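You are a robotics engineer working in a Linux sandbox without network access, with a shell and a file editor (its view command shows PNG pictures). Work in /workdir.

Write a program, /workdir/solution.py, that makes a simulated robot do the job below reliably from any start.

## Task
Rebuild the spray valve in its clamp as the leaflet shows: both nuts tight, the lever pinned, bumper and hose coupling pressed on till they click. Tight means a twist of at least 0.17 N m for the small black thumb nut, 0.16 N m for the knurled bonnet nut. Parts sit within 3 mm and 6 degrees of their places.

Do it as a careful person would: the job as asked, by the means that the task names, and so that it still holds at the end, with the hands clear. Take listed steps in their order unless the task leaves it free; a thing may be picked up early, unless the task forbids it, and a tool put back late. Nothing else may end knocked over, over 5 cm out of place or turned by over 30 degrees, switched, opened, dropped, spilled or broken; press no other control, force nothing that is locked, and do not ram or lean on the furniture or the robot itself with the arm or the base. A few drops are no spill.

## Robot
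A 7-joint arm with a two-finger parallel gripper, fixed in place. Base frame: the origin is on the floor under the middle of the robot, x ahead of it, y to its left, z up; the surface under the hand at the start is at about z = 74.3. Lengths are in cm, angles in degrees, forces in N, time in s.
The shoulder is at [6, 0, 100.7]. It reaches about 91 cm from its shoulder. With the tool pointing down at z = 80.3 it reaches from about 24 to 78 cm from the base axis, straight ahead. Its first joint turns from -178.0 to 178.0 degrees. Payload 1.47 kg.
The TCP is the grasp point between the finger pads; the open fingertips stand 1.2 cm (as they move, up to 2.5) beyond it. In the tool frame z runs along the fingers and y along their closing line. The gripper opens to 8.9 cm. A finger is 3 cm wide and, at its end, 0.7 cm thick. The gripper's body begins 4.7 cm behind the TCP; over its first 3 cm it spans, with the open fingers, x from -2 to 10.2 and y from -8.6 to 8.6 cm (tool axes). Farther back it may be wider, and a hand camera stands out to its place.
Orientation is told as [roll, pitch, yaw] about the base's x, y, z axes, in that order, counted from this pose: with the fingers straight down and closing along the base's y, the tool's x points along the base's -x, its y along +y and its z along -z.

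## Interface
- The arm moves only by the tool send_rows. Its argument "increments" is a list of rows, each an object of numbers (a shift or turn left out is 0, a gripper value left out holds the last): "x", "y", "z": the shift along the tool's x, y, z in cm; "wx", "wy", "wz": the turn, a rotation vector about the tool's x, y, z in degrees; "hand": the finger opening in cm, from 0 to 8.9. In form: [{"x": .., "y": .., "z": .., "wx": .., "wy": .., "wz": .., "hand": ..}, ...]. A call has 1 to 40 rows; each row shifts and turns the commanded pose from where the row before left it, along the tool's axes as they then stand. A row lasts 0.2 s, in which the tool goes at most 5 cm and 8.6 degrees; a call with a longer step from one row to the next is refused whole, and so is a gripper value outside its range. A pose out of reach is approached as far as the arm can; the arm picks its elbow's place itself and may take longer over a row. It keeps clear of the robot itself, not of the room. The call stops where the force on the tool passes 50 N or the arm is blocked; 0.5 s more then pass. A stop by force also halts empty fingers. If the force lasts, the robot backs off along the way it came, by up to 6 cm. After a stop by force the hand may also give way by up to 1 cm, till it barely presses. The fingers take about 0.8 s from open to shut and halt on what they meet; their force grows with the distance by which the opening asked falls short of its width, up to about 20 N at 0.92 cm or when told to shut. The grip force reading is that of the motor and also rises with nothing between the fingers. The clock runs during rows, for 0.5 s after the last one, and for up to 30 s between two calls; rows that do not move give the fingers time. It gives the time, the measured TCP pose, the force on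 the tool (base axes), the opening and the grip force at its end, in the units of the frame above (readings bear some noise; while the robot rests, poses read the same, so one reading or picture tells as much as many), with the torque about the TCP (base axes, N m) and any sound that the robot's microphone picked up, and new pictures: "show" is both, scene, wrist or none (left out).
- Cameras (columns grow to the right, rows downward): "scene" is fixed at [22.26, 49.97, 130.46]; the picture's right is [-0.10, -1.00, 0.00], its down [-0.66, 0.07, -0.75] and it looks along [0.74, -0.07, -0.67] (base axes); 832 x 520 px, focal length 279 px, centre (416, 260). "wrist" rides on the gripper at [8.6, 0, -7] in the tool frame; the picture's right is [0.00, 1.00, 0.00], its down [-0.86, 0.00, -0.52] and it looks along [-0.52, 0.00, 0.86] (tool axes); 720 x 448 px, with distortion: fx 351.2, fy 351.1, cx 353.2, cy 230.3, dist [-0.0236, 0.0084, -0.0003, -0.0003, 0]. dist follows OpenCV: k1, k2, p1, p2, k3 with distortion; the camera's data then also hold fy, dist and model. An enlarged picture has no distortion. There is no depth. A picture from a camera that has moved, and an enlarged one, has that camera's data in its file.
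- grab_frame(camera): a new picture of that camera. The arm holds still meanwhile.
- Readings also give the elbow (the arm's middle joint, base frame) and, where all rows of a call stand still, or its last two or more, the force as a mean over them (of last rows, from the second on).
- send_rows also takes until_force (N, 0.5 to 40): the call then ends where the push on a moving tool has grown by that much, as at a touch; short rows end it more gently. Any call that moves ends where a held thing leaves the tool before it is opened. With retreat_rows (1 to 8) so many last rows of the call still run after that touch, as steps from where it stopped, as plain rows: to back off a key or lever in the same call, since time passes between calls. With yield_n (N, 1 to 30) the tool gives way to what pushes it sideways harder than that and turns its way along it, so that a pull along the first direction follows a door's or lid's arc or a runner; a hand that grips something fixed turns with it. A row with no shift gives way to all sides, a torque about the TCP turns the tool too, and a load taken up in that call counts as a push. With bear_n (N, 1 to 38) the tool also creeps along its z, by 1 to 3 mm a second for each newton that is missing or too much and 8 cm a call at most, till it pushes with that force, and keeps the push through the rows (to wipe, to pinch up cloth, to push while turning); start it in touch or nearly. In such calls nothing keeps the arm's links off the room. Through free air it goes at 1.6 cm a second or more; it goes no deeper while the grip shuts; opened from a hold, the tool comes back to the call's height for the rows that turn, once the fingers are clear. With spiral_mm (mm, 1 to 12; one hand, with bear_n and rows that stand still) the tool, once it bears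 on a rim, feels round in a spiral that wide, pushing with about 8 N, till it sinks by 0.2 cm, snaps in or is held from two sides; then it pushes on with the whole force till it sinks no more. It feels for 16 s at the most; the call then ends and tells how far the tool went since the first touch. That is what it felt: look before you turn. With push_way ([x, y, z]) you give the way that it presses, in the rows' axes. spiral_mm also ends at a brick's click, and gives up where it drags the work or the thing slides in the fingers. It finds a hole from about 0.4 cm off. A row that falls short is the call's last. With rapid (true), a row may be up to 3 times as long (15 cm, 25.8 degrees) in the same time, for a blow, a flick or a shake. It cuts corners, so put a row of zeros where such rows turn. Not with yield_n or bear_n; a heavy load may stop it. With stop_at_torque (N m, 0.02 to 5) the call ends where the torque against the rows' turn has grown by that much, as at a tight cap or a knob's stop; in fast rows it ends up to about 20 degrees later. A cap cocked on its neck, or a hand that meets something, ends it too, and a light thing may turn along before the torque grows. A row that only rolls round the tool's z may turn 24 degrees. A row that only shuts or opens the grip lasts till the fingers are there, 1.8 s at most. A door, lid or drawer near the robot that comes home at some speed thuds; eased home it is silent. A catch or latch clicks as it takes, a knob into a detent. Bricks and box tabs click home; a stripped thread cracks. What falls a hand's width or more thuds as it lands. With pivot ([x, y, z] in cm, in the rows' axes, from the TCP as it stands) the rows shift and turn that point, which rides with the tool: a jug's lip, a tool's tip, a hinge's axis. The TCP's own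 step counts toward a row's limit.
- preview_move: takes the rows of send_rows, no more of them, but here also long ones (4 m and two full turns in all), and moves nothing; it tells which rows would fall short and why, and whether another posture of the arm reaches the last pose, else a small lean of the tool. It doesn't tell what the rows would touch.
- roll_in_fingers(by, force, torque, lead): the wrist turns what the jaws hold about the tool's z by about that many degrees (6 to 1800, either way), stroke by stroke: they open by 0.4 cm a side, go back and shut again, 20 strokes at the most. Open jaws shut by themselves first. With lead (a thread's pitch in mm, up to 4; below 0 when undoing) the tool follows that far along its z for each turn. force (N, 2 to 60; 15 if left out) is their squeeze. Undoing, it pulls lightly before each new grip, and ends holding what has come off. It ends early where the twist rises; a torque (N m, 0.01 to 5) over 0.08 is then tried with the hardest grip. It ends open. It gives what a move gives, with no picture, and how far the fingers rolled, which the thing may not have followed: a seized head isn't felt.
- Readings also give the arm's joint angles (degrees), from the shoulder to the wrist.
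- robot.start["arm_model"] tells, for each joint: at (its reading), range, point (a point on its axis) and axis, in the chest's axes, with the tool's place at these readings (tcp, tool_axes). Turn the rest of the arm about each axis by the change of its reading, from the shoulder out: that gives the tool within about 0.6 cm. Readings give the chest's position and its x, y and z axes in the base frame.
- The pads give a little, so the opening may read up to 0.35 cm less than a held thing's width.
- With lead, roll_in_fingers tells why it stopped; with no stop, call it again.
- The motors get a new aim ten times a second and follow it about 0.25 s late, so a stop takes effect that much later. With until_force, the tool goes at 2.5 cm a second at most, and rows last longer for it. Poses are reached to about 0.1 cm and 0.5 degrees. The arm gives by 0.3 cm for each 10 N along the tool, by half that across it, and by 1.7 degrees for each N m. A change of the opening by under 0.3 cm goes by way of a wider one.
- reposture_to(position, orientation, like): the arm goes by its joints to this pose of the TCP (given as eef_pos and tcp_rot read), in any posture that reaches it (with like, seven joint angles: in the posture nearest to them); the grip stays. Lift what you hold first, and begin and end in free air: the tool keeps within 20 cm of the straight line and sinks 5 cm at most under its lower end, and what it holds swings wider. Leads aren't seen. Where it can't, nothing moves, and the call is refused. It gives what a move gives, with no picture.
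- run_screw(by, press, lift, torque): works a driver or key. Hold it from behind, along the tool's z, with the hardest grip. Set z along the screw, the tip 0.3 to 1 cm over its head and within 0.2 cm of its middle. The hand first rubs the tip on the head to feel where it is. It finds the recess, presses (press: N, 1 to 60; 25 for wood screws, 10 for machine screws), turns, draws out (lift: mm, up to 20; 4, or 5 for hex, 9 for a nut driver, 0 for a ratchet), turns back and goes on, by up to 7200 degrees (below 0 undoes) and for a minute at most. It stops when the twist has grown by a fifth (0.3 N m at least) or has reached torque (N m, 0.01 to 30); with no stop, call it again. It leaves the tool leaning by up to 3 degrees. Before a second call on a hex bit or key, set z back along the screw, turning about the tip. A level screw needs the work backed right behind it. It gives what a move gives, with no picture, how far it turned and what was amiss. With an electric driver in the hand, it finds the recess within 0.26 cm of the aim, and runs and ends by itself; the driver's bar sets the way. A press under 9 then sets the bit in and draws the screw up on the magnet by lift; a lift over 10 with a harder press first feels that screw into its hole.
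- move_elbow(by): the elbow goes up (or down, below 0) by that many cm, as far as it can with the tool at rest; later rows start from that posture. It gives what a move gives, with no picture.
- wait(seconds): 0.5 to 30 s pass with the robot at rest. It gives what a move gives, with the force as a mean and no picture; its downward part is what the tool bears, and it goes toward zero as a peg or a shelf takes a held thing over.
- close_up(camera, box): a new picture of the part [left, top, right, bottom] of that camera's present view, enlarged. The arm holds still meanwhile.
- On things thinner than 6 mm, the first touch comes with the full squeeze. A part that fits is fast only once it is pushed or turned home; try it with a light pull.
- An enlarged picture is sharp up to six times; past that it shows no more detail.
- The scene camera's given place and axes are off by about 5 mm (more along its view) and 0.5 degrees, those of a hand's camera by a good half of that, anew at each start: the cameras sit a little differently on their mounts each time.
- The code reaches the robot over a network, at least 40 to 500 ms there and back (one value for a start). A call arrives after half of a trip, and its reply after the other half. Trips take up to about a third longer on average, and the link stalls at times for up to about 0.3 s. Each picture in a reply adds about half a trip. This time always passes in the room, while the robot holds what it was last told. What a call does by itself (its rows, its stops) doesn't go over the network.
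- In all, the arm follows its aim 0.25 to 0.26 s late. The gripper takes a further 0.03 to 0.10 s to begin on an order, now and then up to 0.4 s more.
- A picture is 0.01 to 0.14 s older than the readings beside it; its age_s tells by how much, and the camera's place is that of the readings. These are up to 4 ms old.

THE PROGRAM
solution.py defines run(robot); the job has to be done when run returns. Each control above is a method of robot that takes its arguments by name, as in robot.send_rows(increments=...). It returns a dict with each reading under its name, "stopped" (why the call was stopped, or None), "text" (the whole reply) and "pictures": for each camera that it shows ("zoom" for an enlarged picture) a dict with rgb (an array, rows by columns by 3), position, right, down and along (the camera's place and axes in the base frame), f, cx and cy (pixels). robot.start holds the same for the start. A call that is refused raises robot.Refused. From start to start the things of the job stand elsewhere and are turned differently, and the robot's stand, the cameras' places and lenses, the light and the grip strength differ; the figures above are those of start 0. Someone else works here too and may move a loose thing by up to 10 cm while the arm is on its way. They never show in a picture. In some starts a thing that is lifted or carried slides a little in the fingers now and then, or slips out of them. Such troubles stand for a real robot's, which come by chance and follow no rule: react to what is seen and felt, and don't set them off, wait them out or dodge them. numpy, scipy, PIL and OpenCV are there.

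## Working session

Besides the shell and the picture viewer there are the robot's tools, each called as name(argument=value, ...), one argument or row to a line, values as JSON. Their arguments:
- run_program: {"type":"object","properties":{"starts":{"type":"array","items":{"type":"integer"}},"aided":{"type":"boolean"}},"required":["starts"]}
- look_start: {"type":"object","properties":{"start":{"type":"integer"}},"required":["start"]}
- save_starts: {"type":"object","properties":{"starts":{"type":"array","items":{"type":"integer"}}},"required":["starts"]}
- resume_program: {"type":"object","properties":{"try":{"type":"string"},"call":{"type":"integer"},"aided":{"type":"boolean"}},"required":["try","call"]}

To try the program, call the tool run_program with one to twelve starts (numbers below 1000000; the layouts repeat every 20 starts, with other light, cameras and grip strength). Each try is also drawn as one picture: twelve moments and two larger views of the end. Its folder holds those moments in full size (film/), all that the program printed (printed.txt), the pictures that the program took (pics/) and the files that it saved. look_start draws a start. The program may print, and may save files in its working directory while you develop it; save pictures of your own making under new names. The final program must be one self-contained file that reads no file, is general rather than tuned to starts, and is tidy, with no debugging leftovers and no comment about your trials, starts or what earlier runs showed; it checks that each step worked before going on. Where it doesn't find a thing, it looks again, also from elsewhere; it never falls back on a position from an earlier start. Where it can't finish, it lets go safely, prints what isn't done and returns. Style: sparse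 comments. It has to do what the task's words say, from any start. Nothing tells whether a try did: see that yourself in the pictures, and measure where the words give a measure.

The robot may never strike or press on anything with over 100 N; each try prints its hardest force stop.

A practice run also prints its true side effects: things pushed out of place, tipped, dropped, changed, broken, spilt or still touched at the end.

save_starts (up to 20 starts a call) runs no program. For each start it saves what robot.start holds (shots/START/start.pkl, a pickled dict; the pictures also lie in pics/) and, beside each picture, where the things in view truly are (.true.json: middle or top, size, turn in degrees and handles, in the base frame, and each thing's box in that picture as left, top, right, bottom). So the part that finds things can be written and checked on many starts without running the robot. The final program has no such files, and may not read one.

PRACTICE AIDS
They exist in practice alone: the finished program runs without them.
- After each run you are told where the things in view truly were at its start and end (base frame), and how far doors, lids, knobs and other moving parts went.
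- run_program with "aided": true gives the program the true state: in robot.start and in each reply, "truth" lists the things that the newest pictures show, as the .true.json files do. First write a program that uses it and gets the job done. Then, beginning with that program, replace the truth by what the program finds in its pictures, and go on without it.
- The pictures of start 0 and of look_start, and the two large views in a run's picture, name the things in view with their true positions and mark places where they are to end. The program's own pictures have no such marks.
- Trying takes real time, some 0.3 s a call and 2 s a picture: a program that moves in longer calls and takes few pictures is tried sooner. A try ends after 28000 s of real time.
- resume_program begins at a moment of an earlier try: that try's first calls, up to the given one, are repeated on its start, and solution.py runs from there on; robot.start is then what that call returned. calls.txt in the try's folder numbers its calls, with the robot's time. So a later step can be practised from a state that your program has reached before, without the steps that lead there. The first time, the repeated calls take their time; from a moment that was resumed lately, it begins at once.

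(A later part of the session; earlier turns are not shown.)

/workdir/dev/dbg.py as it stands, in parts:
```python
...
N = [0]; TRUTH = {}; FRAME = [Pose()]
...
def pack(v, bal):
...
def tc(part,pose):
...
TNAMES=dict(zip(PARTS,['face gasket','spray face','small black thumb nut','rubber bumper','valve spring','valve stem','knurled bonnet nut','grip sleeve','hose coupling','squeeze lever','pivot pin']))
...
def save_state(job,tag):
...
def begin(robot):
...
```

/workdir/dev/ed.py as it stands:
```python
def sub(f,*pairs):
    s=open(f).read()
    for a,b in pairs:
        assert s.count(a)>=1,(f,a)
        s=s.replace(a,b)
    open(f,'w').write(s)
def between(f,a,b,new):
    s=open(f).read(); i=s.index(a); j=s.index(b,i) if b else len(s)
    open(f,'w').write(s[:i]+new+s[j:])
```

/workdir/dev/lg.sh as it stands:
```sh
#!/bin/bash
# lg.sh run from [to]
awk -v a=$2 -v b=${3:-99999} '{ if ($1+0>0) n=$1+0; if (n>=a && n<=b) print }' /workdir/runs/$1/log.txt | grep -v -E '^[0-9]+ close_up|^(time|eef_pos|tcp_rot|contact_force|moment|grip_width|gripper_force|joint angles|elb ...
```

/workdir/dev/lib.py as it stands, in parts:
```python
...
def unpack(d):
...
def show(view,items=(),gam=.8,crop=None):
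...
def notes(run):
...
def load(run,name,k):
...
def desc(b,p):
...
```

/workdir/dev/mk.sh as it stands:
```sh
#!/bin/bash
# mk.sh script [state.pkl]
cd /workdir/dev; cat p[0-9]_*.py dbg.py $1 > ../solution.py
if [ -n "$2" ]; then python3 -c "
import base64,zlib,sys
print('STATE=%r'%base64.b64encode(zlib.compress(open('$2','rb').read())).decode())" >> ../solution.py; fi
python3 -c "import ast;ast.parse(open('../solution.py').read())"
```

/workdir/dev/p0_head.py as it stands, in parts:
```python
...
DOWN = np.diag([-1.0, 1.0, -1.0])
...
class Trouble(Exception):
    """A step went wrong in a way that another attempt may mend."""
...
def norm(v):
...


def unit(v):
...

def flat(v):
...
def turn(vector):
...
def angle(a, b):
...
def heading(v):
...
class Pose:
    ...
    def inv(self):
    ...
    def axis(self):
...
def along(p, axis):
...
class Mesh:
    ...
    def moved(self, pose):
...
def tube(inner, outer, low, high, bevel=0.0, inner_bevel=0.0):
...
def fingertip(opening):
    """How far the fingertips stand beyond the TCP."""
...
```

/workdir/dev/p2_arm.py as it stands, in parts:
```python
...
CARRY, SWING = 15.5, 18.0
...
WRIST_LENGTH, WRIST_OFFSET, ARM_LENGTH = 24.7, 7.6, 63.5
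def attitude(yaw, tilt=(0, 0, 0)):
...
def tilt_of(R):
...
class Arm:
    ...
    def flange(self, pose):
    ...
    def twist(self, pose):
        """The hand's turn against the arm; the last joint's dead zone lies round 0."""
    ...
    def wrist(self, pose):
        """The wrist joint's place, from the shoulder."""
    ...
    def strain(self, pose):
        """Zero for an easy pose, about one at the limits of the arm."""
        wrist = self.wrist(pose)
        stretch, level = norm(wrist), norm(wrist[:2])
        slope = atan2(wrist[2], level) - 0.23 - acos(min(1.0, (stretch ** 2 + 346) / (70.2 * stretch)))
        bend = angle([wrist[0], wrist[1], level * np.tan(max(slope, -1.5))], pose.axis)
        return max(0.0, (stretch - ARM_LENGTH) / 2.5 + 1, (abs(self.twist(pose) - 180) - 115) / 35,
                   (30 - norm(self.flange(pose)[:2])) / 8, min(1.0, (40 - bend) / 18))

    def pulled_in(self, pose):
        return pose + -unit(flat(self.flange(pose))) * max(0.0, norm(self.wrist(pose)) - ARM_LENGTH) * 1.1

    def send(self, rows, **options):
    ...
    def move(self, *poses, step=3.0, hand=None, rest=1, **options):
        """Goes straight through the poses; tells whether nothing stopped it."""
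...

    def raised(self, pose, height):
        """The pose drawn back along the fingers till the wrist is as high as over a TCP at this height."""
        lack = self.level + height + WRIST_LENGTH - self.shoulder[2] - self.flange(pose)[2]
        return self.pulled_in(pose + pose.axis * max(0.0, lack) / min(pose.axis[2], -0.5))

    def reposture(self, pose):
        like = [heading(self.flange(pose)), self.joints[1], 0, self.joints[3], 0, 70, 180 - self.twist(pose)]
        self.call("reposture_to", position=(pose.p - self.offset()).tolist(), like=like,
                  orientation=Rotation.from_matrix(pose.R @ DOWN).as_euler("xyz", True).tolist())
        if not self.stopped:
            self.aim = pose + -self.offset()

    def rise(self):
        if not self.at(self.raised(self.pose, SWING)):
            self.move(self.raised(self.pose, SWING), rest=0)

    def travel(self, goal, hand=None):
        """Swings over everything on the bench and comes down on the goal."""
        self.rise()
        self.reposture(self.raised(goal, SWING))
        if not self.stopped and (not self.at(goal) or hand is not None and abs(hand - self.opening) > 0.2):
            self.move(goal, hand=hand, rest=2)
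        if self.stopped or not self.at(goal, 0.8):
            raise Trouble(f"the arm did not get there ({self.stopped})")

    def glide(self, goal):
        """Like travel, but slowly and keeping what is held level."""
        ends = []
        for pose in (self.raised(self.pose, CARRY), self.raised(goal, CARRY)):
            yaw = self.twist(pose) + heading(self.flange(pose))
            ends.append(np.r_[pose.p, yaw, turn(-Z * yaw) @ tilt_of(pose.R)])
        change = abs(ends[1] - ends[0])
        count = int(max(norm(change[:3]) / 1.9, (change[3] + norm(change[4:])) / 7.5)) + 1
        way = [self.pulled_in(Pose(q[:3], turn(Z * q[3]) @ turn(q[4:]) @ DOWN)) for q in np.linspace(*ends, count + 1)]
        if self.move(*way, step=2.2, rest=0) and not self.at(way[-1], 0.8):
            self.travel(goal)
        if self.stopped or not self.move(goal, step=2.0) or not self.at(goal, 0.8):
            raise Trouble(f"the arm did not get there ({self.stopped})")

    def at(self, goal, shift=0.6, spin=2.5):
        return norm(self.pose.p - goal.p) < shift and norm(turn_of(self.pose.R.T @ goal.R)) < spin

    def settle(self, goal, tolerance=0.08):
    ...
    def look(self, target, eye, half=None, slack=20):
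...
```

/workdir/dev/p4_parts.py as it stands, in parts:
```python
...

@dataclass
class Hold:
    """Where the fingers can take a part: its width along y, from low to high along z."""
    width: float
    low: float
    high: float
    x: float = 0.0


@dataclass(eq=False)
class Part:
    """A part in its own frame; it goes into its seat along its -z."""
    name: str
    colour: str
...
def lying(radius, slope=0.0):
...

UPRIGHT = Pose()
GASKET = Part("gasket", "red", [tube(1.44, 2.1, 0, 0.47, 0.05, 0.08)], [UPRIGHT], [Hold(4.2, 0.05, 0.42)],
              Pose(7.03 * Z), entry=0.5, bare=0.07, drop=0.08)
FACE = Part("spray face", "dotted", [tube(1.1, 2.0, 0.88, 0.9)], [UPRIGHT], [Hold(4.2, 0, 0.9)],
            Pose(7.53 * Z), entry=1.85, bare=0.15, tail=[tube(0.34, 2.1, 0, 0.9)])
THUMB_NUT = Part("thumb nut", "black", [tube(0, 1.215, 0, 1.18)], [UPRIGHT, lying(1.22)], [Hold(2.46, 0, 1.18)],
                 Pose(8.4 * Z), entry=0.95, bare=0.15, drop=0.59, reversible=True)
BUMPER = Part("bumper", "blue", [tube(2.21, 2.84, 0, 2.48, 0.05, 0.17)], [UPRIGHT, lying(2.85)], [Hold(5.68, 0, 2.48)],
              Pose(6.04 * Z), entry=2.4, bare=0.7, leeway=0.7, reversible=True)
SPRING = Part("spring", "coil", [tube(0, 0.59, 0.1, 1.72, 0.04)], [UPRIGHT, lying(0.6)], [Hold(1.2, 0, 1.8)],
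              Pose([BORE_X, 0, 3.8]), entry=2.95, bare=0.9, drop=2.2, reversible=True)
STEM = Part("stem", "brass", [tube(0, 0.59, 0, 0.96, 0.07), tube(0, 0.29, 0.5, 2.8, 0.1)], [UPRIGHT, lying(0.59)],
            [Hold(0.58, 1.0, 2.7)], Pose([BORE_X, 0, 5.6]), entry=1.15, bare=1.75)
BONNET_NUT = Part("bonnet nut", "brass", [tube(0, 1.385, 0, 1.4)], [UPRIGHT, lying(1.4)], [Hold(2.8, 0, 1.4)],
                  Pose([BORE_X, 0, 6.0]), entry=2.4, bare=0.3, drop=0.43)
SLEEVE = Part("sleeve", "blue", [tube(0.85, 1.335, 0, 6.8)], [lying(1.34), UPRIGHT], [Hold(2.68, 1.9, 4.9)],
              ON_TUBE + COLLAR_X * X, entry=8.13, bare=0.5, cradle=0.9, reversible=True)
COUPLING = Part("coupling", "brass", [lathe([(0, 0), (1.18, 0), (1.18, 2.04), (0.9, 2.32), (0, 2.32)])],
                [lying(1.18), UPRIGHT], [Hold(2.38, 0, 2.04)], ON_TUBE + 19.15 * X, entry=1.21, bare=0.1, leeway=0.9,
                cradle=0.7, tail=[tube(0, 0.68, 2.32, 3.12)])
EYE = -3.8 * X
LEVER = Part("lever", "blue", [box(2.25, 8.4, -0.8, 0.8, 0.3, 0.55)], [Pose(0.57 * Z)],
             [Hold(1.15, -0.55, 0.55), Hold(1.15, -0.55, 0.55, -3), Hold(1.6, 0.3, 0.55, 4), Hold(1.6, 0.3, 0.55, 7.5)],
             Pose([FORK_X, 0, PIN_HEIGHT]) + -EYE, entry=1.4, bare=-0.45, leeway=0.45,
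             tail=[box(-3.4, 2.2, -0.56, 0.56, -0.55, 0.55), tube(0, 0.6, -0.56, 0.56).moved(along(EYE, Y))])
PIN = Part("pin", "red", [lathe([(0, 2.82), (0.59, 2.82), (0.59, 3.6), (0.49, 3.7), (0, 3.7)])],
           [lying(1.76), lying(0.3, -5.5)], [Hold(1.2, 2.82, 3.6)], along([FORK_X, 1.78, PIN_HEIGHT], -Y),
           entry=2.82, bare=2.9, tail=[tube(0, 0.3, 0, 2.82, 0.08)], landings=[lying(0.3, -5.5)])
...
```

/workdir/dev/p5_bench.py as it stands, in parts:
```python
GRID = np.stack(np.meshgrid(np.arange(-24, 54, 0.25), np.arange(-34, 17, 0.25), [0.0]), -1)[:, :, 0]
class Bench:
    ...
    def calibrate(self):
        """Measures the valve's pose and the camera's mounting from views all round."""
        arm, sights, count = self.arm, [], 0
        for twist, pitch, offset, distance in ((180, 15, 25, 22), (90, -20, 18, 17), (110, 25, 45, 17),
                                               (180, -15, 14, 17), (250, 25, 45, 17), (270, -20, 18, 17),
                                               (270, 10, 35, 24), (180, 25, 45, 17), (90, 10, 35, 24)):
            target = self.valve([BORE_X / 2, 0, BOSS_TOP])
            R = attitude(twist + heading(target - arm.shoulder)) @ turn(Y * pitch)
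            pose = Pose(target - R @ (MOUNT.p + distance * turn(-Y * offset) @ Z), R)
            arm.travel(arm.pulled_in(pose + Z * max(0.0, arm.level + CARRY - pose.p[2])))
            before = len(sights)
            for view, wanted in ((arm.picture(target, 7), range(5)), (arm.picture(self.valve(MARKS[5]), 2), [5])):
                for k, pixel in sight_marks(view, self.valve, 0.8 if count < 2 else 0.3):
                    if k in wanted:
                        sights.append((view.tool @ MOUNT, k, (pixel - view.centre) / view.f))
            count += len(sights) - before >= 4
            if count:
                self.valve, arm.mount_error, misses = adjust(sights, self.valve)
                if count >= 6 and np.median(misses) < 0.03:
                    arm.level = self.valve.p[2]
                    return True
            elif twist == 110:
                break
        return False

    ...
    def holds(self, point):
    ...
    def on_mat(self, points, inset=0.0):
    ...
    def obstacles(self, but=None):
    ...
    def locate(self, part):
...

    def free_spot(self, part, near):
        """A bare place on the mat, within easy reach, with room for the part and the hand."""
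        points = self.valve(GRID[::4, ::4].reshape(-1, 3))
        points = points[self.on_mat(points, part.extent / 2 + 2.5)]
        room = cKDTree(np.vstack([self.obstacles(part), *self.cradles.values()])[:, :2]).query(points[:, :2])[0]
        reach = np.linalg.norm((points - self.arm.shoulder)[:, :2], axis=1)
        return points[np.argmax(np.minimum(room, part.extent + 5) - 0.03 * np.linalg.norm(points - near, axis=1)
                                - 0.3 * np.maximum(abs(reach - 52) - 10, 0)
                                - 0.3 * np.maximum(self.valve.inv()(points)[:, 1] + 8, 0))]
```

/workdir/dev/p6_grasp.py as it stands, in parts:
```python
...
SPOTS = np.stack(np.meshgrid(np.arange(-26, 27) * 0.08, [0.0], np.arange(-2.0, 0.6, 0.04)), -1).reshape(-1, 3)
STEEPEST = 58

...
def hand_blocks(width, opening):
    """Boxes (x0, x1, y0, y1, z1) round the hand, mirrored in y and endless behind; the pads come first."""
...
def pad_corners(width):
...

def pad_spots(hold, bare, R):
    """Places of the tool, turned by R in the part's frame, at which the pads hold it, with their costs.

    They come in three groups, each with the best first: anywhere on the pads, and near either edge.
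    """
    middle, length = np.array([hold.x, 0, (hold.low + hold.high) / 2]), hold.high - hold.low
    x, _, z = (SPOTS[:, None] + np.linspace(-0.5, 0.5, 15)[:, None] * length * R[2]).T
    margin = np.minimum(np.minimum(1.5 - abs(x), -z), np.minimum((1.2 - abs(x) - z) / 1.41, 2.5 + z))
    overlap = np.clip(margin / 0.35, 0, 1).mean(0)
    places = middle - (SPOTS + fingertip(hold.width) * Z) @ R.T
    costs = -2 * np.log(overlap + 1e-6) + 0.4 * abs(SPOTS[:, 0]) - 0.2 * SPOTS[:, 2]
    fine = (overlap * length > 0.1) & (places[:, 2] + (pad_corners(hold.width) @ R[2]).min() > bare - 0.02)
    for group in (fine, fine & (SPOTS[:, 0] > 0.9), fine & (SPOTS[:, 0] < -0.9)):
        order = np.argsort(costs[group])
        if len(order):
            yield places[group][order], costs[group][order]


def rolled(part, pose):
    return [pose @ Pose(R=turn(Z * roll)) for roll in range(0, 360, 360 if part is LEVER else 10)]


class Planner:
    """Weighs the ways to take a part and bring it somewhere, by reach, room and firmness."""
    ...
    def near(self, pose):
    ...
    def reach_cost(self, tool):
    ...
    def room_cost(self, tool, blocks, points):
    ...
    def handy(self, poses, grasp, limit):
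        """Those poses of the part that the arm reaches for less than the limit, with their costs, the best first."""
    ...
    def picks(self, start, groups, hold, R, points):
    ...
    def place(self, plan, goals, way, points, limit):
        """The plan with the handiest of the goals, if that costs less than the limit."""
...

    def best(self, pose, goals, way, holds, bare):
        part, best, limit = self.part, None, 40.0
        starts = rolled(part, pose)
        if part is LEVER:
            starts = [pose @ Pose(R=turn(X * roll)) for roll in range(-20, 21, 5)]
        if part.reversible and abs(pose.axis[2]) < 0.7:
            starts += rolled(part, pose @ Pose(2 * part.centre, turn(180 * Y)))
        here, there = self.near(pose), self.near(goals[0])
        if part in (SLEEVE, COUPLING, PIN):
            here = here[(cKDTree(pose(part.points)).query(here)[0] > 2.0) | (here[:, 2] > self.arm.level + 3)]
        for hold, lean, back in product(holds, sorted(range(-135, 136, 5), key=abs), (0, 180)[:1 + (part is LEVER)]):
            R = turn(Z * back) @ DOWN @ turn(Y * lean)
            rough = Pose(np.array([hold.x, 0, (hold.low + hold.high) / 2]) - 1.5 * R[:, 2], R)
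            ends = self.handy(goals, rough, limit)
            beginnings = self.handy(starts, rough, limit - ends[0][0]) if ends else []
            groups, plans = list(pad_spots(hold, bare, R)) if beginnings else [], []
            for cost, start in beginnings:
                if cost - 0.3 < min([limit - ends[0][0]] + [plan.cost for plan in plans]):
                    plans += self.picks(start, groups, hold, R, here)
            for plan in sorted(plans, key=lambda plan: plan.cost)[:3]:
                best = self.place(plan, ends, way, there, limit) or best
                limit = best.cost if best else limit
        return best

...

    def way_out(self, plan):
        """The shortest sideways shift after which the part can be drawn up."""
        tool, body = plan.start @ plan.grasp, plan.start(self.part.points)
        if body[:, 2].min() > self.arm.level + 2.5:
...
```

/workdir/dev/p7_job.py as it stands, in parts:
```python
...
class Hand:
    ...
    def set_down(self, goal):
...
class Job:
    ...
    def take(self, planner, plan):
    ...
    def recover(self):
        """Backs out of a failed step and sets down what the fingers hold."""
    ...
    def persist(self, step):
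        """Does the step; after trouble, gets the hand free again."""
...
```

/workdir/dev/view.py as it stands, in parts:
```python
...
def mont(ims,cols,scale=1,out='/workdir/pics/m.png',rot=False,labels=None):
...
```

View /workdir/pics/m.png

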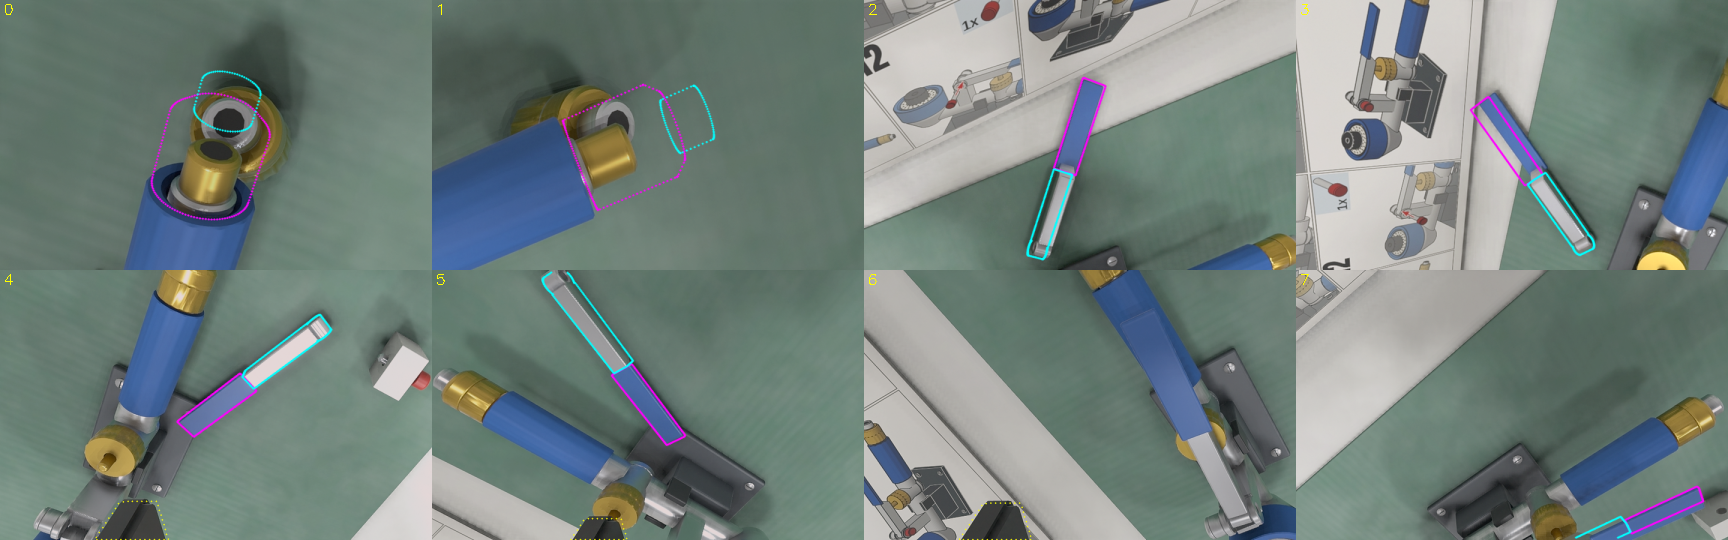

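```bash
cd /workdir/dev; export OPENBLAS_NUM_THREADS=1; python3 - <<'E'
from ed import *
between('p4_parts.py',"@dataclass\nclass Hold","@dataclass(eq=False)",'''@dataclass
class Hold:
    """Where the fingers can take a part: its width along y, from low to high along z."""
    width: float
    low: float
    high: float
    x: float = 0.0
    roll: float = 0.0           # the turn of these axes about x
    fence: Pose = None          # the fingers stay where this pose gives them a positive z
    cost: float = 0.0


''')
sub('p4_parts.py',
("UPRIGHT = Pose()\n",'''def inverted(height):
    return Pose(height * Z, turn(Y * 180))


UPRIGHT = Pose()
'''),
("""            Pose(7.53 * Z), entry=1.85, bare=0.15, tail=[tube(0.34, 2.1, 0, 0.9)])""",
"""            Pose(7.53 * Z), entry=1.85, bare=0.15, tail=[tube(0.34, 2.1, 0, 0.9)],
            landings=[UPRIGHT] + [lying(height, -22) for height in (3, 4.5)] + [inverted(0.9)])"""),
("[Hold(0.58, 1.0, 2.7)]","[Hold(0.58, 1.0, 2.7, fence=Pose(-1.05 * Z)), Hold(1.2, 0.05, 0.9, cost=1)]"),
("[UPRIGHT, lying(1.4)], [Hold(2.8, 0, 1.4)]","[UPRIGHT, lying(1.4), inverted(1.4)], [Hold(2.8, 0, 1.4)]"),
("""EYE = -3.8 * X
""","""EYE = -3.8 * X
BAR_HOLDS = [Hold(1.15 + 0.012 * abs(roll) * (abs(roll) < 45), -0.55, 0.55, x, roll, lying(2.1), abs(x) / 6 + bool(roll) * 2)
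             for roll in (0, 12, -12, 20, -20, 90) for x in (0, -3)]
"""),
("""             [Hold(1.15, -0.55, 0.55), Hold(1.15, -0.55, 0.55, -3), Hold(1.6, 0.3, 0.55, 4), Hold(1.6, 0.3, 0.55, 7.5)],
""","""             BAR_HOLDS + [Hold(1.6, 0.3, 0.55, x) for x in (4, 7.5)],
"""),
("""moved(along(EYE, Y))])
""","""moved(along(EYE, Y))],
             landings=[Pose(0.57 * Z), Pose(4.8 * Z, turn(-68 * Y)), Pose(8.2 * Z, turn(68 * Y)),
                       Pose(3.2 * Z, turn(35 * X)), Pose(3.2 * Z, turn(-35 * X)), inverted(0.58)])
"""),
)
between('p6_grasp.py',"def pad_spots(","def rolled(",'''def pad_spots(hold, R, floor):
    """Places of the tool, turned by R in the part's frame, at which the pads hold it, with their costs.

    They come in three groups, each with the best first: anywhere on the pads, and near either edge.
    The pads stay where the pose floor gives them a positive z.
    """
    middle, length = np.array([hold.x, 0, (hold.low + hold.high) / 2]), hold.high - hold.low
    x, _, z = (SPOTS[:, None] + np.linspace(-0.5, 0.5, 15)[:, None] * length * (turn(-X * hold.roll) @ R)[2]).T
    margin = np.minimum(np.minimum(1.5 - abs(x), -z), np.minimum((1.2 - abs(x) - z) / 1.41, 2.5 + z))
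    overlap = np.clip(margin / 0.35, 0, 1).mean(0)
    places = middle - (SPOTS + fingertip(hold.width) * Z) @ R.T
    costs = hold.cost - 2 * np.log(overlap + 1e-6) + 0.4 * abs(SPOTS[:, 0]) - 0.2 * SPOTS[:, 2]
    fine = overlap * length > 0.1
    for fence in filter(None, (floor, hold.fence)):
        fine &= fence(places)[:, 2] + (pad_corners(hold.width) @ (fence.R @ R)[2]).min() > -0.02
    for group in (fine, fine & (SPOTS[:, 0] > 0.9), fine & (SPOTS[:, 0] < -0.9)):
        order = np.argsort(costs[group])
        if len(order):
            yield places[group][order], costs[group][order]


''')
between('p6_grasp.py',"    def best(","    def way_out",'''    def best(self, pose, goals, way, holds, floor):
        part, best, limit = self.part, None, 40.0
        starts = rolled(part, pose)
        if part.reversible:
            starts += rolled(part, pose @ Pose(2 * part.centre, turn(180 * Y)))
        here, there = self.near(pose), self.near(goals[0])
        if part in (SLEEVE, COUPLING, PIN):
            here = here[(cKDTree(pose(part.points)).query(here)[0] > 2.0) | (here[:, 2] > self.arm.level + 3)]
        for hold, lean, back in product(holds, sorted(range(-175, 181, 5), key=abs), (0, 180)[:1 + (part is LEVER)]):
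            R = turn(X * hold.roll) @ turn(Z * back) @ DOWN @ turn(Y * lean)
            rough = Pose(np.array([hold.x, 0, (hold.low + hold.high) / 2]) - 1.5 * R[:, 2], R)
            beginnings = self.handy(starts, rough, limit - hold.cost)
            ends = self.handy(goals, rough, limit - hold.cost - beginnings[0][0]) if beginnings else []
            groups, plans = list(pad_spots(hold, R, floor)) if ends else [], []
            for cost, start in beginnings if groups else []:
                if cost - 0.3 < min([limit - ends[0][0]] + [plan.cost for plan in plans]):
                    plans += self.picks(start, groups, hold, R, here)
            for plan in sorted(plans, key=lambda plan: plan.cost)[:3]:
                best = self.place(plan, ends, way, there, limit) or best
                limit = best.cost if best else limit
        return best

    def to_seat(self, pose):
        part = self.part
        way = part.drop * Z, (part.entry + 0.5) * Z
        return self.best(pose, rolled(part, self.bench.valve @ part.seat), way, part.holds[:1], Pose(-part.bare * Z))

    def rightable(self, pose, points):
        """Whether the hand can come at the top end of a part that lies so."""
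        R = attitude(heading(pose.axis)) @ turn(Y * 52)
        tool = Pose(pose(self.part.centre) + 0.8 * Z - 2 * R[:, 2], R)
        return self.reach_cost(tool) + self.room_cost(tool, hand_blocks(3, 4)[3:], points) < 7

    def landings(self, near):
        """For each way of setting the part down, the best first: that way and its poses on a free spot."""
        part, spot = self.part, self.bench.free_spot(self.part, near)
        points = self.near(Pose(spot))
        for landing in part.landings:
            for roll in (0, 180) if abs(landing.axis[2]) < 0.5 and part is not LEVER else (0,):
                way = landing @ Pose(R=turn(Z * roll))
                poses = [Pose(spot, turn(Z * yaw)) @ way for yaw in range(0, 360, 20)]
                poses = [pose + flat(spot - pose(part.points.mean(0))) for pose in poses]
                if part.landings[0] is UPRIGHT and abs(way.axis[2]) < 0.1:
                    poses = [pose for pose in poses if self.rightable(pose, points)] or poses
                yield way, poses

    def to_bench(self, pose):
        """Onto a free spot, the right way up or else so that it falls so or the next grasp can right it."""
        for way, goals in self.landings(pose.p):
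            plan = self.best(pose, goals, [0 * Z], self.part.holds, way + -0.08 * Z)
            if plan:
                return plan
        return None

    def spare_place(self, plan):
        """Where to set the part down out of the grip that it is in."""
        for way, goals in self.landings(plan.start.p):
            lift = Z * max(0.0, 0.1 - (way @ plan.grasp)(pad_corners(plan.width))[:, 2].min())
            goals = self.handy([goal + lift for goal in goals], plan.grasp, np.inf)
            best = self.place(plan, goals, [0 * Z], self.near(goals[0][1]), np.inf) if goals else None
            if best:
                return best.goal
        return plan.start

''')
E
cat > t14.py <<'E'
from lib import *
import time
for run,k,part,i,nm in (('025_start0',0,SPRING,1,'spring'),('028_start8',8,STEM,0,'gasket'),('028_start9',9,LEVER,0,'lever'),('028_start9',9,LEVER,1,'lever'),('028_start6',6,LEVER,0,'lever')):
    b=load(run,nm,k); n=[n for n in notes(run) if n['part']==part.name and n['tag']=='laid_flat'][i]
    pose=Pose(*n['fit']); b.places[part]=pose
    pl=Planner(b,part)
    for f in (pl.to_seat,pl.to_bench):
        t=time.time(); p=f(pose); print(run,part.name,desc(b,p),p and (p.grasp.p,p.goal.axis[2].round(2)),'%.1fs'%(time.time()-t))
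b=load('025_start1','gasket',1); spot=b.free_spot(LEVER,b.valve([0,-12,0])); print(b.valve.inv()(spot))
for part,rest in ((FACE,inverted(.9)),(BONNET_NUT,inverted(1.4)),(BONNET_NUT,lying(1.4)),(SPRING,lying(.6)),(STEM,lying(.59)),(THUMB_NUT,lying(1.22)),(BUMPER,lying(2.85)),(COUPLING,UPRIGHT),(SLEEVE,UPRIGHT),(PIN,inverted(3.7)),(LEVER,inverted(.58)),(LEVER,Pose(.7*Z,turn(90*X))),(LEVER,Pose(.7*Z,turn(-90*X)))):
    out=[]; t=time.time()
    for yaw in (0,90,180,270):
        pose=Pose(spot,b.valve.R@turn(Z*yaw))@rest; pl=Planner(b,part); p=pl.to_seat(pose); tag='D'
        if not p: p=pl.to_bench(pose); tag='B'
        out.append(p and '%s%.0f %.0f/%.0f up%.0f h%.1f'%(tag,p.cost,angle((p.start@p.grasp).axis,-Z),angle((p.goal@p.grasp).axis,-Z),angle(p.goal.axis,Z),p.goal(part.points)[:,2].min()-b.arm.level))
    print(part.name,round(angle(rest.axis,Z)),out,'%.0fs'%(time.time()-t))
E
python3 t14.py
```

```text
025_start0 spring None None 0.3s
025_start0 spring ('cost 1.4 tilts 5 5', array([16.4,  7.8,  2.7]), array([-0.08, -0.04, -1.  ]), array([ 0.91,  0.41, -0.09]), 0.0) (array([-2.084,  0.   ,  0.718]), np.float64(0.0)) 0.9s
028_start8 stem ('cost 11.6 tilts 5 5', array([1.9, 4.9, 4.3]), array([ 0.  ,  0.09, -1.  ]), array([0.  , 1.  , 0.09]), 0.72) (array([-0.748,  0.   ,  4.311]), np.float64(1.0)) 2.0s
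028_start8 stem ('cost 10.6 tilts 5 5', array([1.9, 4.9, 3.6]), array([ 0.  ,  0.09, -1.  ]), array([0.  , 1.  , 0.09]), 0.74) (array([-0.811,  0.   ,  3.593]), np.float64(1.0)) 4.0s
028_start9 lever None None 0.0s
028_start9 lever ('cost 10.7 tilts 21 21', array([37.8, -2.2,  2.7]), array([ 0.27,  0.23, -0.94]), array([-0.79,  0.61, -0.08]), 1.03) (array([-0.257,  0.878,  2.413]), np.float64(1.0)) 0.4s
028_start9 lever None None 0.0s
028_start9 lever ('cost 10.3 tilts 20 20', array([37.4, -2. ,  2.9]), array([ 0.2 ,  0.28, -0.94]), array([ 0.81, -0.58,  0.  ]), 1.02) (array([0.   , 0.854, 2.346]), np.float64(1.0)) 0.4s
028_start6 lever ('cost 15.2 tilts 20 20', array([16.9, -5.9,  3.5]), array([-0.31,  0.13, -0.94]), array([ 0.86, -0.37, -0.34]), 0.0) (array([-0.045,  0.   ,  2.932]), np.float64(1.0)) 0.4s
028_start6 lever ('cost 4.0 tilts 10 10', array([20.9, -7.6,  2.7]), array([-0.16,  0.07, -0.98]), array([ 0.91, -0.39, -0.17]), 0.0) (array([-4.357,  0.   ,  2.168]), np.float64(1.0)) 2.2s
[-7. -6.  0.]
spray face 180 ['B2 5/5 up180 h0.0', 'B2 5/5 up180 h0.0', 'B2 5/5 up180 h0.0', 'B2 5/5 up180 h0.0'] 13s
bonnet nut 180 ['B1 0/0 up180 h0.0', 'B1 0/0 up180 h0.0', 'B1 0/0 up180 h0.0', 'B1 0/0 up180 h0.0'] 15s
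bonnet nut 90 ['B0 0/0 up90 h0.0', 'B5 20/0 up90 h0.0', 'D7 35/55 up0 h6.0', 'D7 45/45 up0 h6.0'] 2s
spring 90 ['B9 55/35 up0 h0.1', 'B8 55/35 up0 h0.1', 'B9 35/55 up0 h0.1', 'B8 55/35 up0 h0.1'] 2s
stem 90 ['B1 0/0 up90 h0.0', 'B7 10/0 up90 h0.0', 'B11 56/35 up0 h0.0', 'B8 55/35 up0 h0.0'] 3s
thumb nut 90 ['D8 35/55 up0 h8.4', 'D8 45/45 up0 h8.4', 'D8 35/55 up0 h8.4', 'D8 45/45 up0 h8.4'] 1s
bumper 90 ['D6 40/50 up0 h6.0', 'D6 50/40 up0 h6.0', 'D6 40/50 up0 h6.0', 'D6 50/40 up0 h6.0'] 2s
coupling 0 ['D6 45/46 up90 h3.4', 'D6 45/46 up90 h3.4', 'D6 45/46 up90 h3.4', 'D6 45/46 up90 h3.4'] 4s
sleeve 0 ['D5 50/40 up90 h3.2', 'D5 50/40 up90 h3.2', 'D5 50/40 up90 h3.2', 'D5 50/40 up90 h3.2'] 10s
pin 180 [None, None, None, None] 2s
lever 180 ['B1 0/0 up180 h0.0', 'B2 0/0 up180 h0.0', 'B8 55/57 up68 h0.5', 'B7 55/57 up68 h0.5'] 10s
lever 90 ['B7 35/58 up68 h0.5', 'B7 50/45 up68 h0.5', 'B7 35/58 up68 h0.7', 'B7 50/45 up68 h0.7'] 4s
lever 90 ['B7 35/58 up68 h0.5', 'B7 50/45 up68 h0.5', 'B7 35/58 up68 h0.7', 'B7 50/45 up68 h0.7'] 4s
```

```bash
cd /workdir/dev; export OPENBLAS_NUM_THREADS=1; python3 - <<'E'
from ed import *
between('p5_bench.py',"    def free_spot(",None,'''    def free_spots(self, part, near):
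        """A few bare places on the mat, within easy reach, with room for the part and the hand."""
        points = self.valve(GRID[::4, ::4].reshape(-1, 3))
        points = points[self.on_mat(points, part.extent / 2 + 2.5)]
        room = cKDTree(np.vstack([self.obstacles(part), *self.cradles.values()])[:, :2]).query(points[:, :2])[0]
        reach = np.linalg.norm((points - self.arm.shoulder)[:, :2], axis=1)
        merit = (np.minimum(room, part.extent + 6) - 0.03 * np.linalg.norm(points - near, axis=1)
                 - 0.3 * np.maximum(abs(reach - 52) - 8, 0) - 0.3 * np.maximum(self.valve.inv()(points)[:, 1] + 10, 0))
        spots = []
        for k in np.lexsort((-merit, room < part.extent + 2)):
            if not spots or room[k] > part.extent + 2 and all(norm(points[k] - spot) > 7 for spot in spots):
                spots.append(points[k])
        return spots[:3]


''')
between('p6_grasp.py',"    def landings(","    def to_bench",'''    def landings(self, near):
        """For each way of setting the part down, the best first: that way and its poses on a free spot."""
        part = self.part
        for landing, spot in product(part.landings, self.bench.free_spots(part, near)):
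            for roll in (0, 180) if abs(landing.axis[2]) < 0.5 and part is not LEVER else (0,):
                way = landing @ Pose(R=turn(Z * roll))
                poses = [Pose(spot, turn(Z * yaw)) @ way for yaw in range(0, 360, 20)]
                poses = [pose + flat(spot - pose(part.points.mean(0))) for pose in poses]
                if part.landings[0] is UPRIGHT and abs(way.axis[2]) < 0.1:
                    points = self.near(Pose(spot))
                    poses = [pose for pose in poses if self.rightable(pose, points)]
                if poses:
                    yield way, poses

''')
sub('p6_grasp.py',("STEEPEST = 58","STEEPEST = 61"))
sub('p4_parts.py',("(3, 4.5)","(3.8, 5.2)"),
("""[Pose(0.57 * Z), Pose(4.8 * Z, turn(-68 * Y)), Pose(8.2 * Z, turn(68 * Y)),
                       Pose(3.2 * Z, turn(35 * X)), Pose(3.2 * Z, turn(-35 * X)), inverted(0.58)])""",
"""[Pose(0.57 * Z), Pose(3 * Z, turn(32 * X)), Pose(3 * Z, turn(-32 * X)),
                       Pose(5 * Z, turn(-68 * Y)), Pose(8.2 * Z, turn(68 * Y)), inverted(0.58)])"""))
E
sed -i 's/spot=b.free_spot(LEVER,b.valve(\[0,-12,0\])); print(b.valve.inv()(spot))/spot=b.free_spots(LEVER,b.valve([0,-12,0])); print(b.valve.inv()(spot)); spot=spot[0]/; s/^for run,k,part,i,nm in (/for run,k,part,i,nm in () and (/' t14.py; python3 t14.py
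```

```text
[[-7. -6.  0.]]
spray face 180 ['B7 60/52 up68 h3.3', 'B7 60/52 up68 h3.3', 'B7 60/52 up68 h3.3', 'B7 60/52 up68 h3.3'] 13s
bonnet nut 180 ['B9 60/30 up90 h0.0', 'B9 60/30 up90 h0.0', 'B9 60/30 up90 h0.0', 'B9 60/30 up90 h0.0'] 5s
bonnet nut 90 ['B0 0/0 up90 h0.0', 'B5 20/0 up90 h0.0', 'D6 30/60 up0 h6.0', 'D7 60/30 up0 h6.0'] 4s
spring 90 ['B9 55/35 up0 h0.1', 'B7 60/30 up0 h0.1', 'B9 35/55 up0 h0.1', 'B7 60/30 up0 h0.1'] 4s
stem 90 ['B1 0/0 up90 h0.0', 'B6 10/0 up90 h0.0', 'B11 56/35 up0 h0.0', 'B7 60/30 up0 h0.0'] 5s
thumb nut 90 ['D7 30/60 up0 h8.4', 'D7 60/30 up0 h8.4', 'D7 30/60 up0 h8.4', 'D7 60/30 up0 h8.4'] 2s
bumper 90 ['D6 40/50 up0 h6.0', 'D6 50/40 up0 h6.0', 'D6 40/50 up0 h6.0', 'D6 50/40 up0 h6.0'] 3s
coupling 0 ['D6 45/46 up90 h3.4', 'D6 45/46 up90 h3.4', 'D6 45/46 up90 h3.4', 'D6 45/46 up90 h3.4'] 5s
sleeve 0 ['D5 50/40 up90 h3.2', 'D5 50/40 up90 h3.2', 'D5 50/40 up90 h3.2', 'D5 50/40 up90 h3.2'] 12s
pin 180 [None, None, None, None] 5s
lever 180 ['B31 61/52 up68 h0.9', 'B8 60/52 up68 h0.9', 'B8 55/57 up68 h0.5', 'B7 55/57 up68 h0.5'] 10s
lever 90 ['B7 35/58 up68 h0.5', 'B7 50/45 up68 h0.5', 'B7 35/58 up68 h0.9', 'B7 50/45 up68 h0.9'] 10s
lever 90 ['B7 35/58 up68 h0.5', 'B7 50/45 up68 h0.5', 'B7 35/58 up68 h0.9', 'B7 50/45 up68 h0.9'] 9s
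```

```bash
cd /workdir/dev; export OPENBLAS_NUM_THREADS=1; python3 - <<'E'
from ed import *
sub('p4_parts.py',("""[Pose(0.57 * Z), Pose(3 * Z, turn(32 * X)), Pose(3 * Z, turn(-32 * X)),
                       Pose(5 * Z, turn(-68 * Y)), Pose(8.2 * Z, turn(68 * Y)), inverted(0.58)])""",
"""[Pose(0.57 * Z), Pose(5 * Z, turn(-68 * Y)), Pose(8.2 * Z, turn(68 * Y)), inverted(0.58),
                       Pose(0.8 * Z, turn(90 * X)), Pose(0.8 * Z, turn(-90 * X))])"""))
E
cat > d9.py <<'E'
def run(robot):
    job=begin(robot); arm,b,hand=job.arm,job.bench,job.hand
    def shots(part,tag,guess):
        c=guess(part.centre); arm.look(c,c+24*Z,slack=8); t=TRUTH[TNAMES[part]]; c=np.array(t['centre'])-[0,0,.14]
        print(tag,part.name,b.valve.inv()(c).round(1),t['tilt'],'aimed',b.valve.inv()(tc(part,guess)).round(1))
        vs=[arm.look(c,np.r_[(c+turn(Z*a)@X*d)[:2],arm.level+25.3],part.extent*.8+1) for a,d in ((200,8),(90,14),(290,16))]
        with open('notes.pkl','ab') as f: pickle.dump(dict(tag=tag,n=N[0],part=part.name,views=[pack(v,arm.balance) for v in vs],truth=dict(TRUTH),valve=(FRAME[0].p,FRAME[0].R)),f)
    for part,ways in ((LEVER,[[Pose(4.2*Z,turn(60*X))]]),(FACE,[[lying(3.8,22),lying(5.2,22)]]),(BONNET_NUT,[[lying(1.4)],[inverted(1.4)]]),(THUMB_NUT,[[lying(1.22)]]),(STEM,[[lying(.6)]]),(PIN,[[lying(0.3,-5.5)]]),(BUMPER,[[lying(2.85)]])):
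      for way in ways:
        keep=part.landings; part.landings=way
        try:
            pose=b.locate(part); pl=Planner(b,part); plan=pl.to_bench(pose); job.take(pl,plan); hand.set_down(plan.goal); shots(part,'odd',plan.goal)
        except (Trouble,GiveUp) as e: print(part.name,e); job.recover()
        part.landings=keep
    save_state(job,'odd')
E
./mk.sh d9.py
```

```text
(no output)
```

run_program(
  starts=[5],
  aided=true,
)

```text
start 5: the program crashed; ended at 255 s after 124 calls; force stops 0; side effects: sv bonnet is still touched; picture: runs/029_start5/film.png
truly, at the start (base frame, cm): face gasket middle [28.2, 42.9, 74.5], turned -19.0 degrees; spray face middle [32.8, 60.7, 74.7], turned 150.0 degrees; valve spring middle [47.3, 50.0, 75.2], turned -61.0 degrees; valve stem middle [35.8, 36.5, 75.7], turned -25.0 degrees; grip sleeve middle [49.7, 18.6, 75.6], turned 45.0 degrees; squeeze lever middle [62.5, 29.4, 74.9], turned -8.0 degrees; pivot pin middle [40.4, 21.2, 76.1], turned -45.0 degrees; small black thumb nut middle [53.8, 23.7, 74.9], turned -50.0 degrees; rubber bumper middle [38.1, 52.6, 75.5], turned -124.0 degrees; knurled bonnet nut middle [33.0, 18.9, 75.0], turned -70.0 degrees; hose coupling middle [45.2, 12.7, 75.5], turned -135.0 degrees; spray valve leaflet middle [64.0, 56.0, 87.3], turned -50.0 degrees
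truly, at the end (base frame, cm): face gasket middle [28.2, 42.9, 74.5], turned -19.0 degrees; spray face middle [26.1, 34.7, 74.7], turned 142.0 degrees; valve spring middle [47.3, 50.0, 75.2], turned -61.0 degrees; valve stem middle [35.8, 36.5, 75.7], turned -25.0 degrees; grip sleeve middle [49.7, 18.6, 75.6], turned 45.0 degrees; squeeze lever middle [37.3, 31.1, 74.9], turned 39.0 degrees; pivot pin middle [40.4, 21.2, 76.1], turned -45.0 degrees; small black thumb nut middle [53.8, 23.7, 74.9], turned -50.0 degrees; rubber bumper middle [38.1, 52.6, 75.5], turned -124.0 degrees; knurled bonnet nut middle [8.0, 19.6, 96.5], turned -50.0 degrees; hose coupling middle [45.2, 12.7, 75.5], turned -135.0 degrees
^^^^^^^^^^^^^^^^^^^^^^^^^^^^^^^^^^^^^^^^^^^^^^^^^^^^^^^^^^^^^^^^^^^^^
  File "solution.py", line 1701, in _logged
    reply = _call(self, name, **a)
  File "solution.py", line 497, in call
    raise Trouble(f"{name} was refused: {refusal}")
<run_path>.Trouble: reposture_to was refused: it found no way there; nothing moved

During handling of the above exception, another exception occurred:

Traceback (most recent call last):
  File "solution.py", line 495, in call
    reply = getattr(self.robot, name)(**arguments)
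Refused: it found no way there; nothing moved

During handling of the above exception, another exception occurred:

Traceback (most recent call last):
  File "solution.py", line 1807, in run
    except (Trouble,GiveUp) as e: print(part.name,e); job.recover()
                                                      ~~~~~~~~~~~^^
  File "solution.py", line 1649, in recover
    hand.set_down(Planner(self.bench, part).spare_place(plan))
    ~~~~~~~~~~~~~^^^^^^^^^^^^^^^^^^^^^^^^^^^^^^^^^^^^^^^^^^^^^
  File "solution.py", line 1485, in set_down
    self.carry(tool + 0.8 * Z)
    ~~~~~~~~~~^^^^^^^^^^^^^^^^
  File "solution.py", line 1448, in carry
    self.arm.glide(pose)
    ~~~~~~~~~~~~~~^^^^^^
  File "solution.py", line 588, in glide
    self.travel(goal)
    ~~~~~~~~~~~^^^^^^
  File "solution.py", line 572, in travel
    self.reposture(self.raised(goal, SWING))
    ~~~~~~~~~~~~~~^^^^^^^^^^^^^^^^^^^^^^^^^^
  File "solution.py", line 560, in reposture
    self.call("reposture_to", position=(pose.p - self.offset()).tolist(), like=like,
    ~~~~~~~~~^^^^^^^^^^^^^^^^^^^^^^^^^^^^^^^^^^^^^^^^^^^^^^^^^^^^^^^^^^^^^^^^^^^^^^^
  File "solution.py", line 1701, in _logged
    reply = _call(self, name, **a)
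  File "solution.py", line 497, in call
    raise Trouble(f"{name} was refused: {refusal}")
<run_path>.Trouble: reposture_to was refused: it found no way there; nothing moved
```

```bash
cd /workdir/dev; export OPENBLAS_NUM_THREADS=1; head -8 ../runs/029_start5/printed.txt; J=1 W=250 ./lg.sh 029_start5 113 | grep -v "#  *laid"; cat > t14.py <<'E'
from lib import *
ims=[]
for n in notes(sys.argv[1]):
    if n['tag']=='odd':
        for v in n['views']: ims.append(show(unpack(v)))
mont(ims,3,.7)
E
python3 t14.py 029_start5
```

```text
odd lever [11.8 -8.5  0.6] 0 aimed [12.9 -9.2  4.2]
odd spray face [  1.4 -13.9   0.4] 180 aimed [  3. -15.   5.]
bonnet nut reposture_to was refused: it found no way there; nothing moved
Traceback (most recent call last):
  File "solution.py", line 495, in call
    reply = getattr(self.robot, name)(**arguments)
114 235.1 repo [25.47 -15.84 20.31] -138.5 [-12. 21.7] F [-0.1 0.1 0.3] Mz 0.02 w 8.85 0.0 [30, 3, -13, 116, 14, 82, 16] 
115 237.6 send {8} [19.38 -19.36 5.03] -138.6 [-12.1 21.7] F [-0.4 -0.3 0.3] Mz -0.01 w 4.18 0.0 [32, 9, -8, 138, 21, 55, 12] 
116 239.0 send {2} [19.17 -19.23 4.9 ] -138.6 [-12.1 21.7] F [0.7 0.1 -0.9] Mz 0.02 w 4.18 0.0 [32, 9, -8, 138, 21, 55, 12] 
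 # pick bonnet nut q0.46 L13.6 [0.08 0.03 0.02] [0. 0. 0.] true-fit [-0.01 -0.1 0.02] {'tilt': 12}
118 242.3 send {6, until_force: 5} [18.25 -19.73 2.73] -138.6 [-12.2 21.8] F [-0.4 -1.3 0.4] Mz 0.0 w 4.18 0.0 [32, 11, -7, 140, 23, 51, 11] stopped in row 6: the force on the tool changed by as much as was asked; the commanded pose now lies on the r
119 243.9 send {2} [18.32 -19.73 2.77] -138.7 [-12.2 21.8] F [0.1 0.3 1.3] Mz 0.02 w 2.8 23.8 [32, 11, -7, 140, 23, 51, 11] 
120 245.6 send {3} [19.51 -19.24 5.48] -138.7 [-12.1 21.8] F [0.4 0. -0.3] Mz 0.02 w 2.8 23.9 [32, 8, -8, 138, 20, 56, 12] 
121 251.9 send {35} [-1. -38.57 24.18] -110.4 [28.9 -8.8] F [0.3 1.4 -0.7] Mz -0.01 w 2.8 24.5 [66, -94, 39, 166, 18, 83, 49] {'out of reach, approached as far as the arm can': "row 26 (row 26: the arm would meet the robot's body; short by 1.5 cm and
122 253.9 send {11} [-0.99 -38.54 24.18] -110.5 [28.9 -8.9] F [0.8 0.1 0.1] Mz 0.01 w 2.8 23.9 [66, -94, 39, 166, 18, 83, 49] {'out of reach, approached as far as the arm can': "row 2 (row 2: the arm would meet the robot's body; short by 1.9 cm and 3
```

View /workdir/pics/m.png

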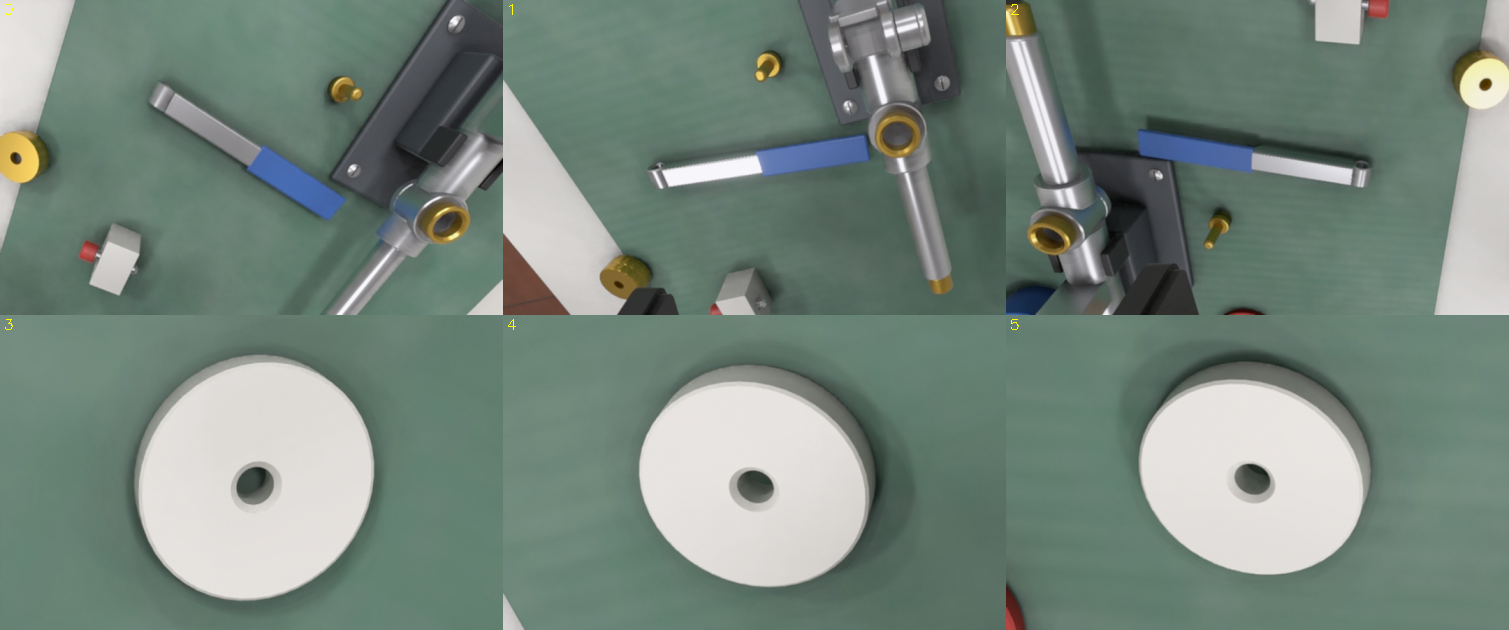

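```bash
cd /workdir/dev; export OPENBLAS_NUM_THREADS=1; python3 - <<'E'
from ed import *
sub('p2_arm.py',
("(30 - norm(self.flange(pose)[:2])) / 8,","(30 - norm((self.flange(pose) - 7 * pose.axis)[:2])) / 8,"),
("""    def pulled_in(self, pose):
        return pose + -unit(flat(self.flange(pose))) * max(0.0, norm(self.wrist(pose)) - ARM_LENGTH) * 1.1
""","""    def within_reach(self, pose):
        out = flat(self.flange(pose))
        return pose + unit(out) * (max(0.0, 22 - norm(out)) - 1.1 * max(0.0, norm(self.wrist(pose)) - ARM_LENGTH))
"""),
)
between('p2_arm.py',"    def raised(","    def reposture",'''    def way_up(self, pose, height):
        """Back along the fingers, then straight up till the wrist is as high as over a TCP at this height."""
        lack = max(0.0, self.level + height + WRIST_LENGTH - self.shoulder[2] - self.flange(pose)[2])
        back = pose.axis * min(lack / max(-pose.axis[2], 0.1), 6 / (norm(pose.axis[:2]) + 1e-6))
        return self.within_reach(pose + -back), self.within_reach(pose + (lack * Z - flat(back)))

''')
between('p2_arm.py',"    def rise(","    def at(",'''    def rise(self):
        way = self.way_up(self.pose, SWING)
        if not self.at(way[-1]):
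            self.move(*way, rest=0)

    def travel(self, goal, hand=None):
        """Swings over everything on the bench and comes down on the goal."""
        self.rise()
        back, above = self.way_up(goal, SWING)
        self.reposture(above)
        if not self.stopped and (not self.at(goal) or hand is not None and abs(hand - self.opening) > 0.2):
            self.move(back, goal, hand=hand, rest=2)
        if self.stopped or not self.at(goal, 0.8):
            raise Trouble(f"the arm did not get there ({self.stopped})")

    def glide(self, goal):
        """Like travel, but slowly and keeping what is held level."""
        (leave, first), (back, last), ends = self.way_up(self.pose, CARRY), self.way_up(goal, CARRY), []
        for pose in (first, last):
            yaw = self.twist(pose) + heading(self.flange(pose))
            ends.append(np.r_[pose.p, yaw, turn(-Z * yaw) @ tilt_of(pose.R)])
        change = abs(ends[1] - ends[0])
        count = int(max(norm(change[:3]) / 1.9, (change[3] + norm(change[4:])) / 7.5)) + 1
        way = [self.within_reach(Pose(q[:3], turn(Z * q[3]) @ turn(q[4:]) @ DOWN)) for q in np.linspace(*ends, count + 1)]
        if self.move(leave, *way, step=2.2, rest=0) and not self.at(last, 0.8):
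            self.travel(goal)
        elif self.stopped or not self.move(back, goal, step=2.0) or not self.at(goal, 0.8):
            raise Trouble(f"the arm did not get there ({self.stopped})")

''')
sub('p2_arm.py',("pulled_in","within_reach"))
sub('p5_bench.py',("pulled_in","within_reach"))
sub('d9.py',("((LEVER,[[Pose(4.2*Z,turn(60*X))]]),(FACE,[[lying(3.8,22),lying(5.2,22)]]),","((LEVER,[[Pose(5*Z,turn(-115*Y)),Pose(8.2*Z,turn(115*Y))]]),"),
("print(part.name,e); job.recover()","print(part.name,e); job.persist(job.recover)"),("except (Trouble,GiveUp) as e","except Exception as e"))
E
./mk.sh d9.py
```

```text
(no output)
```

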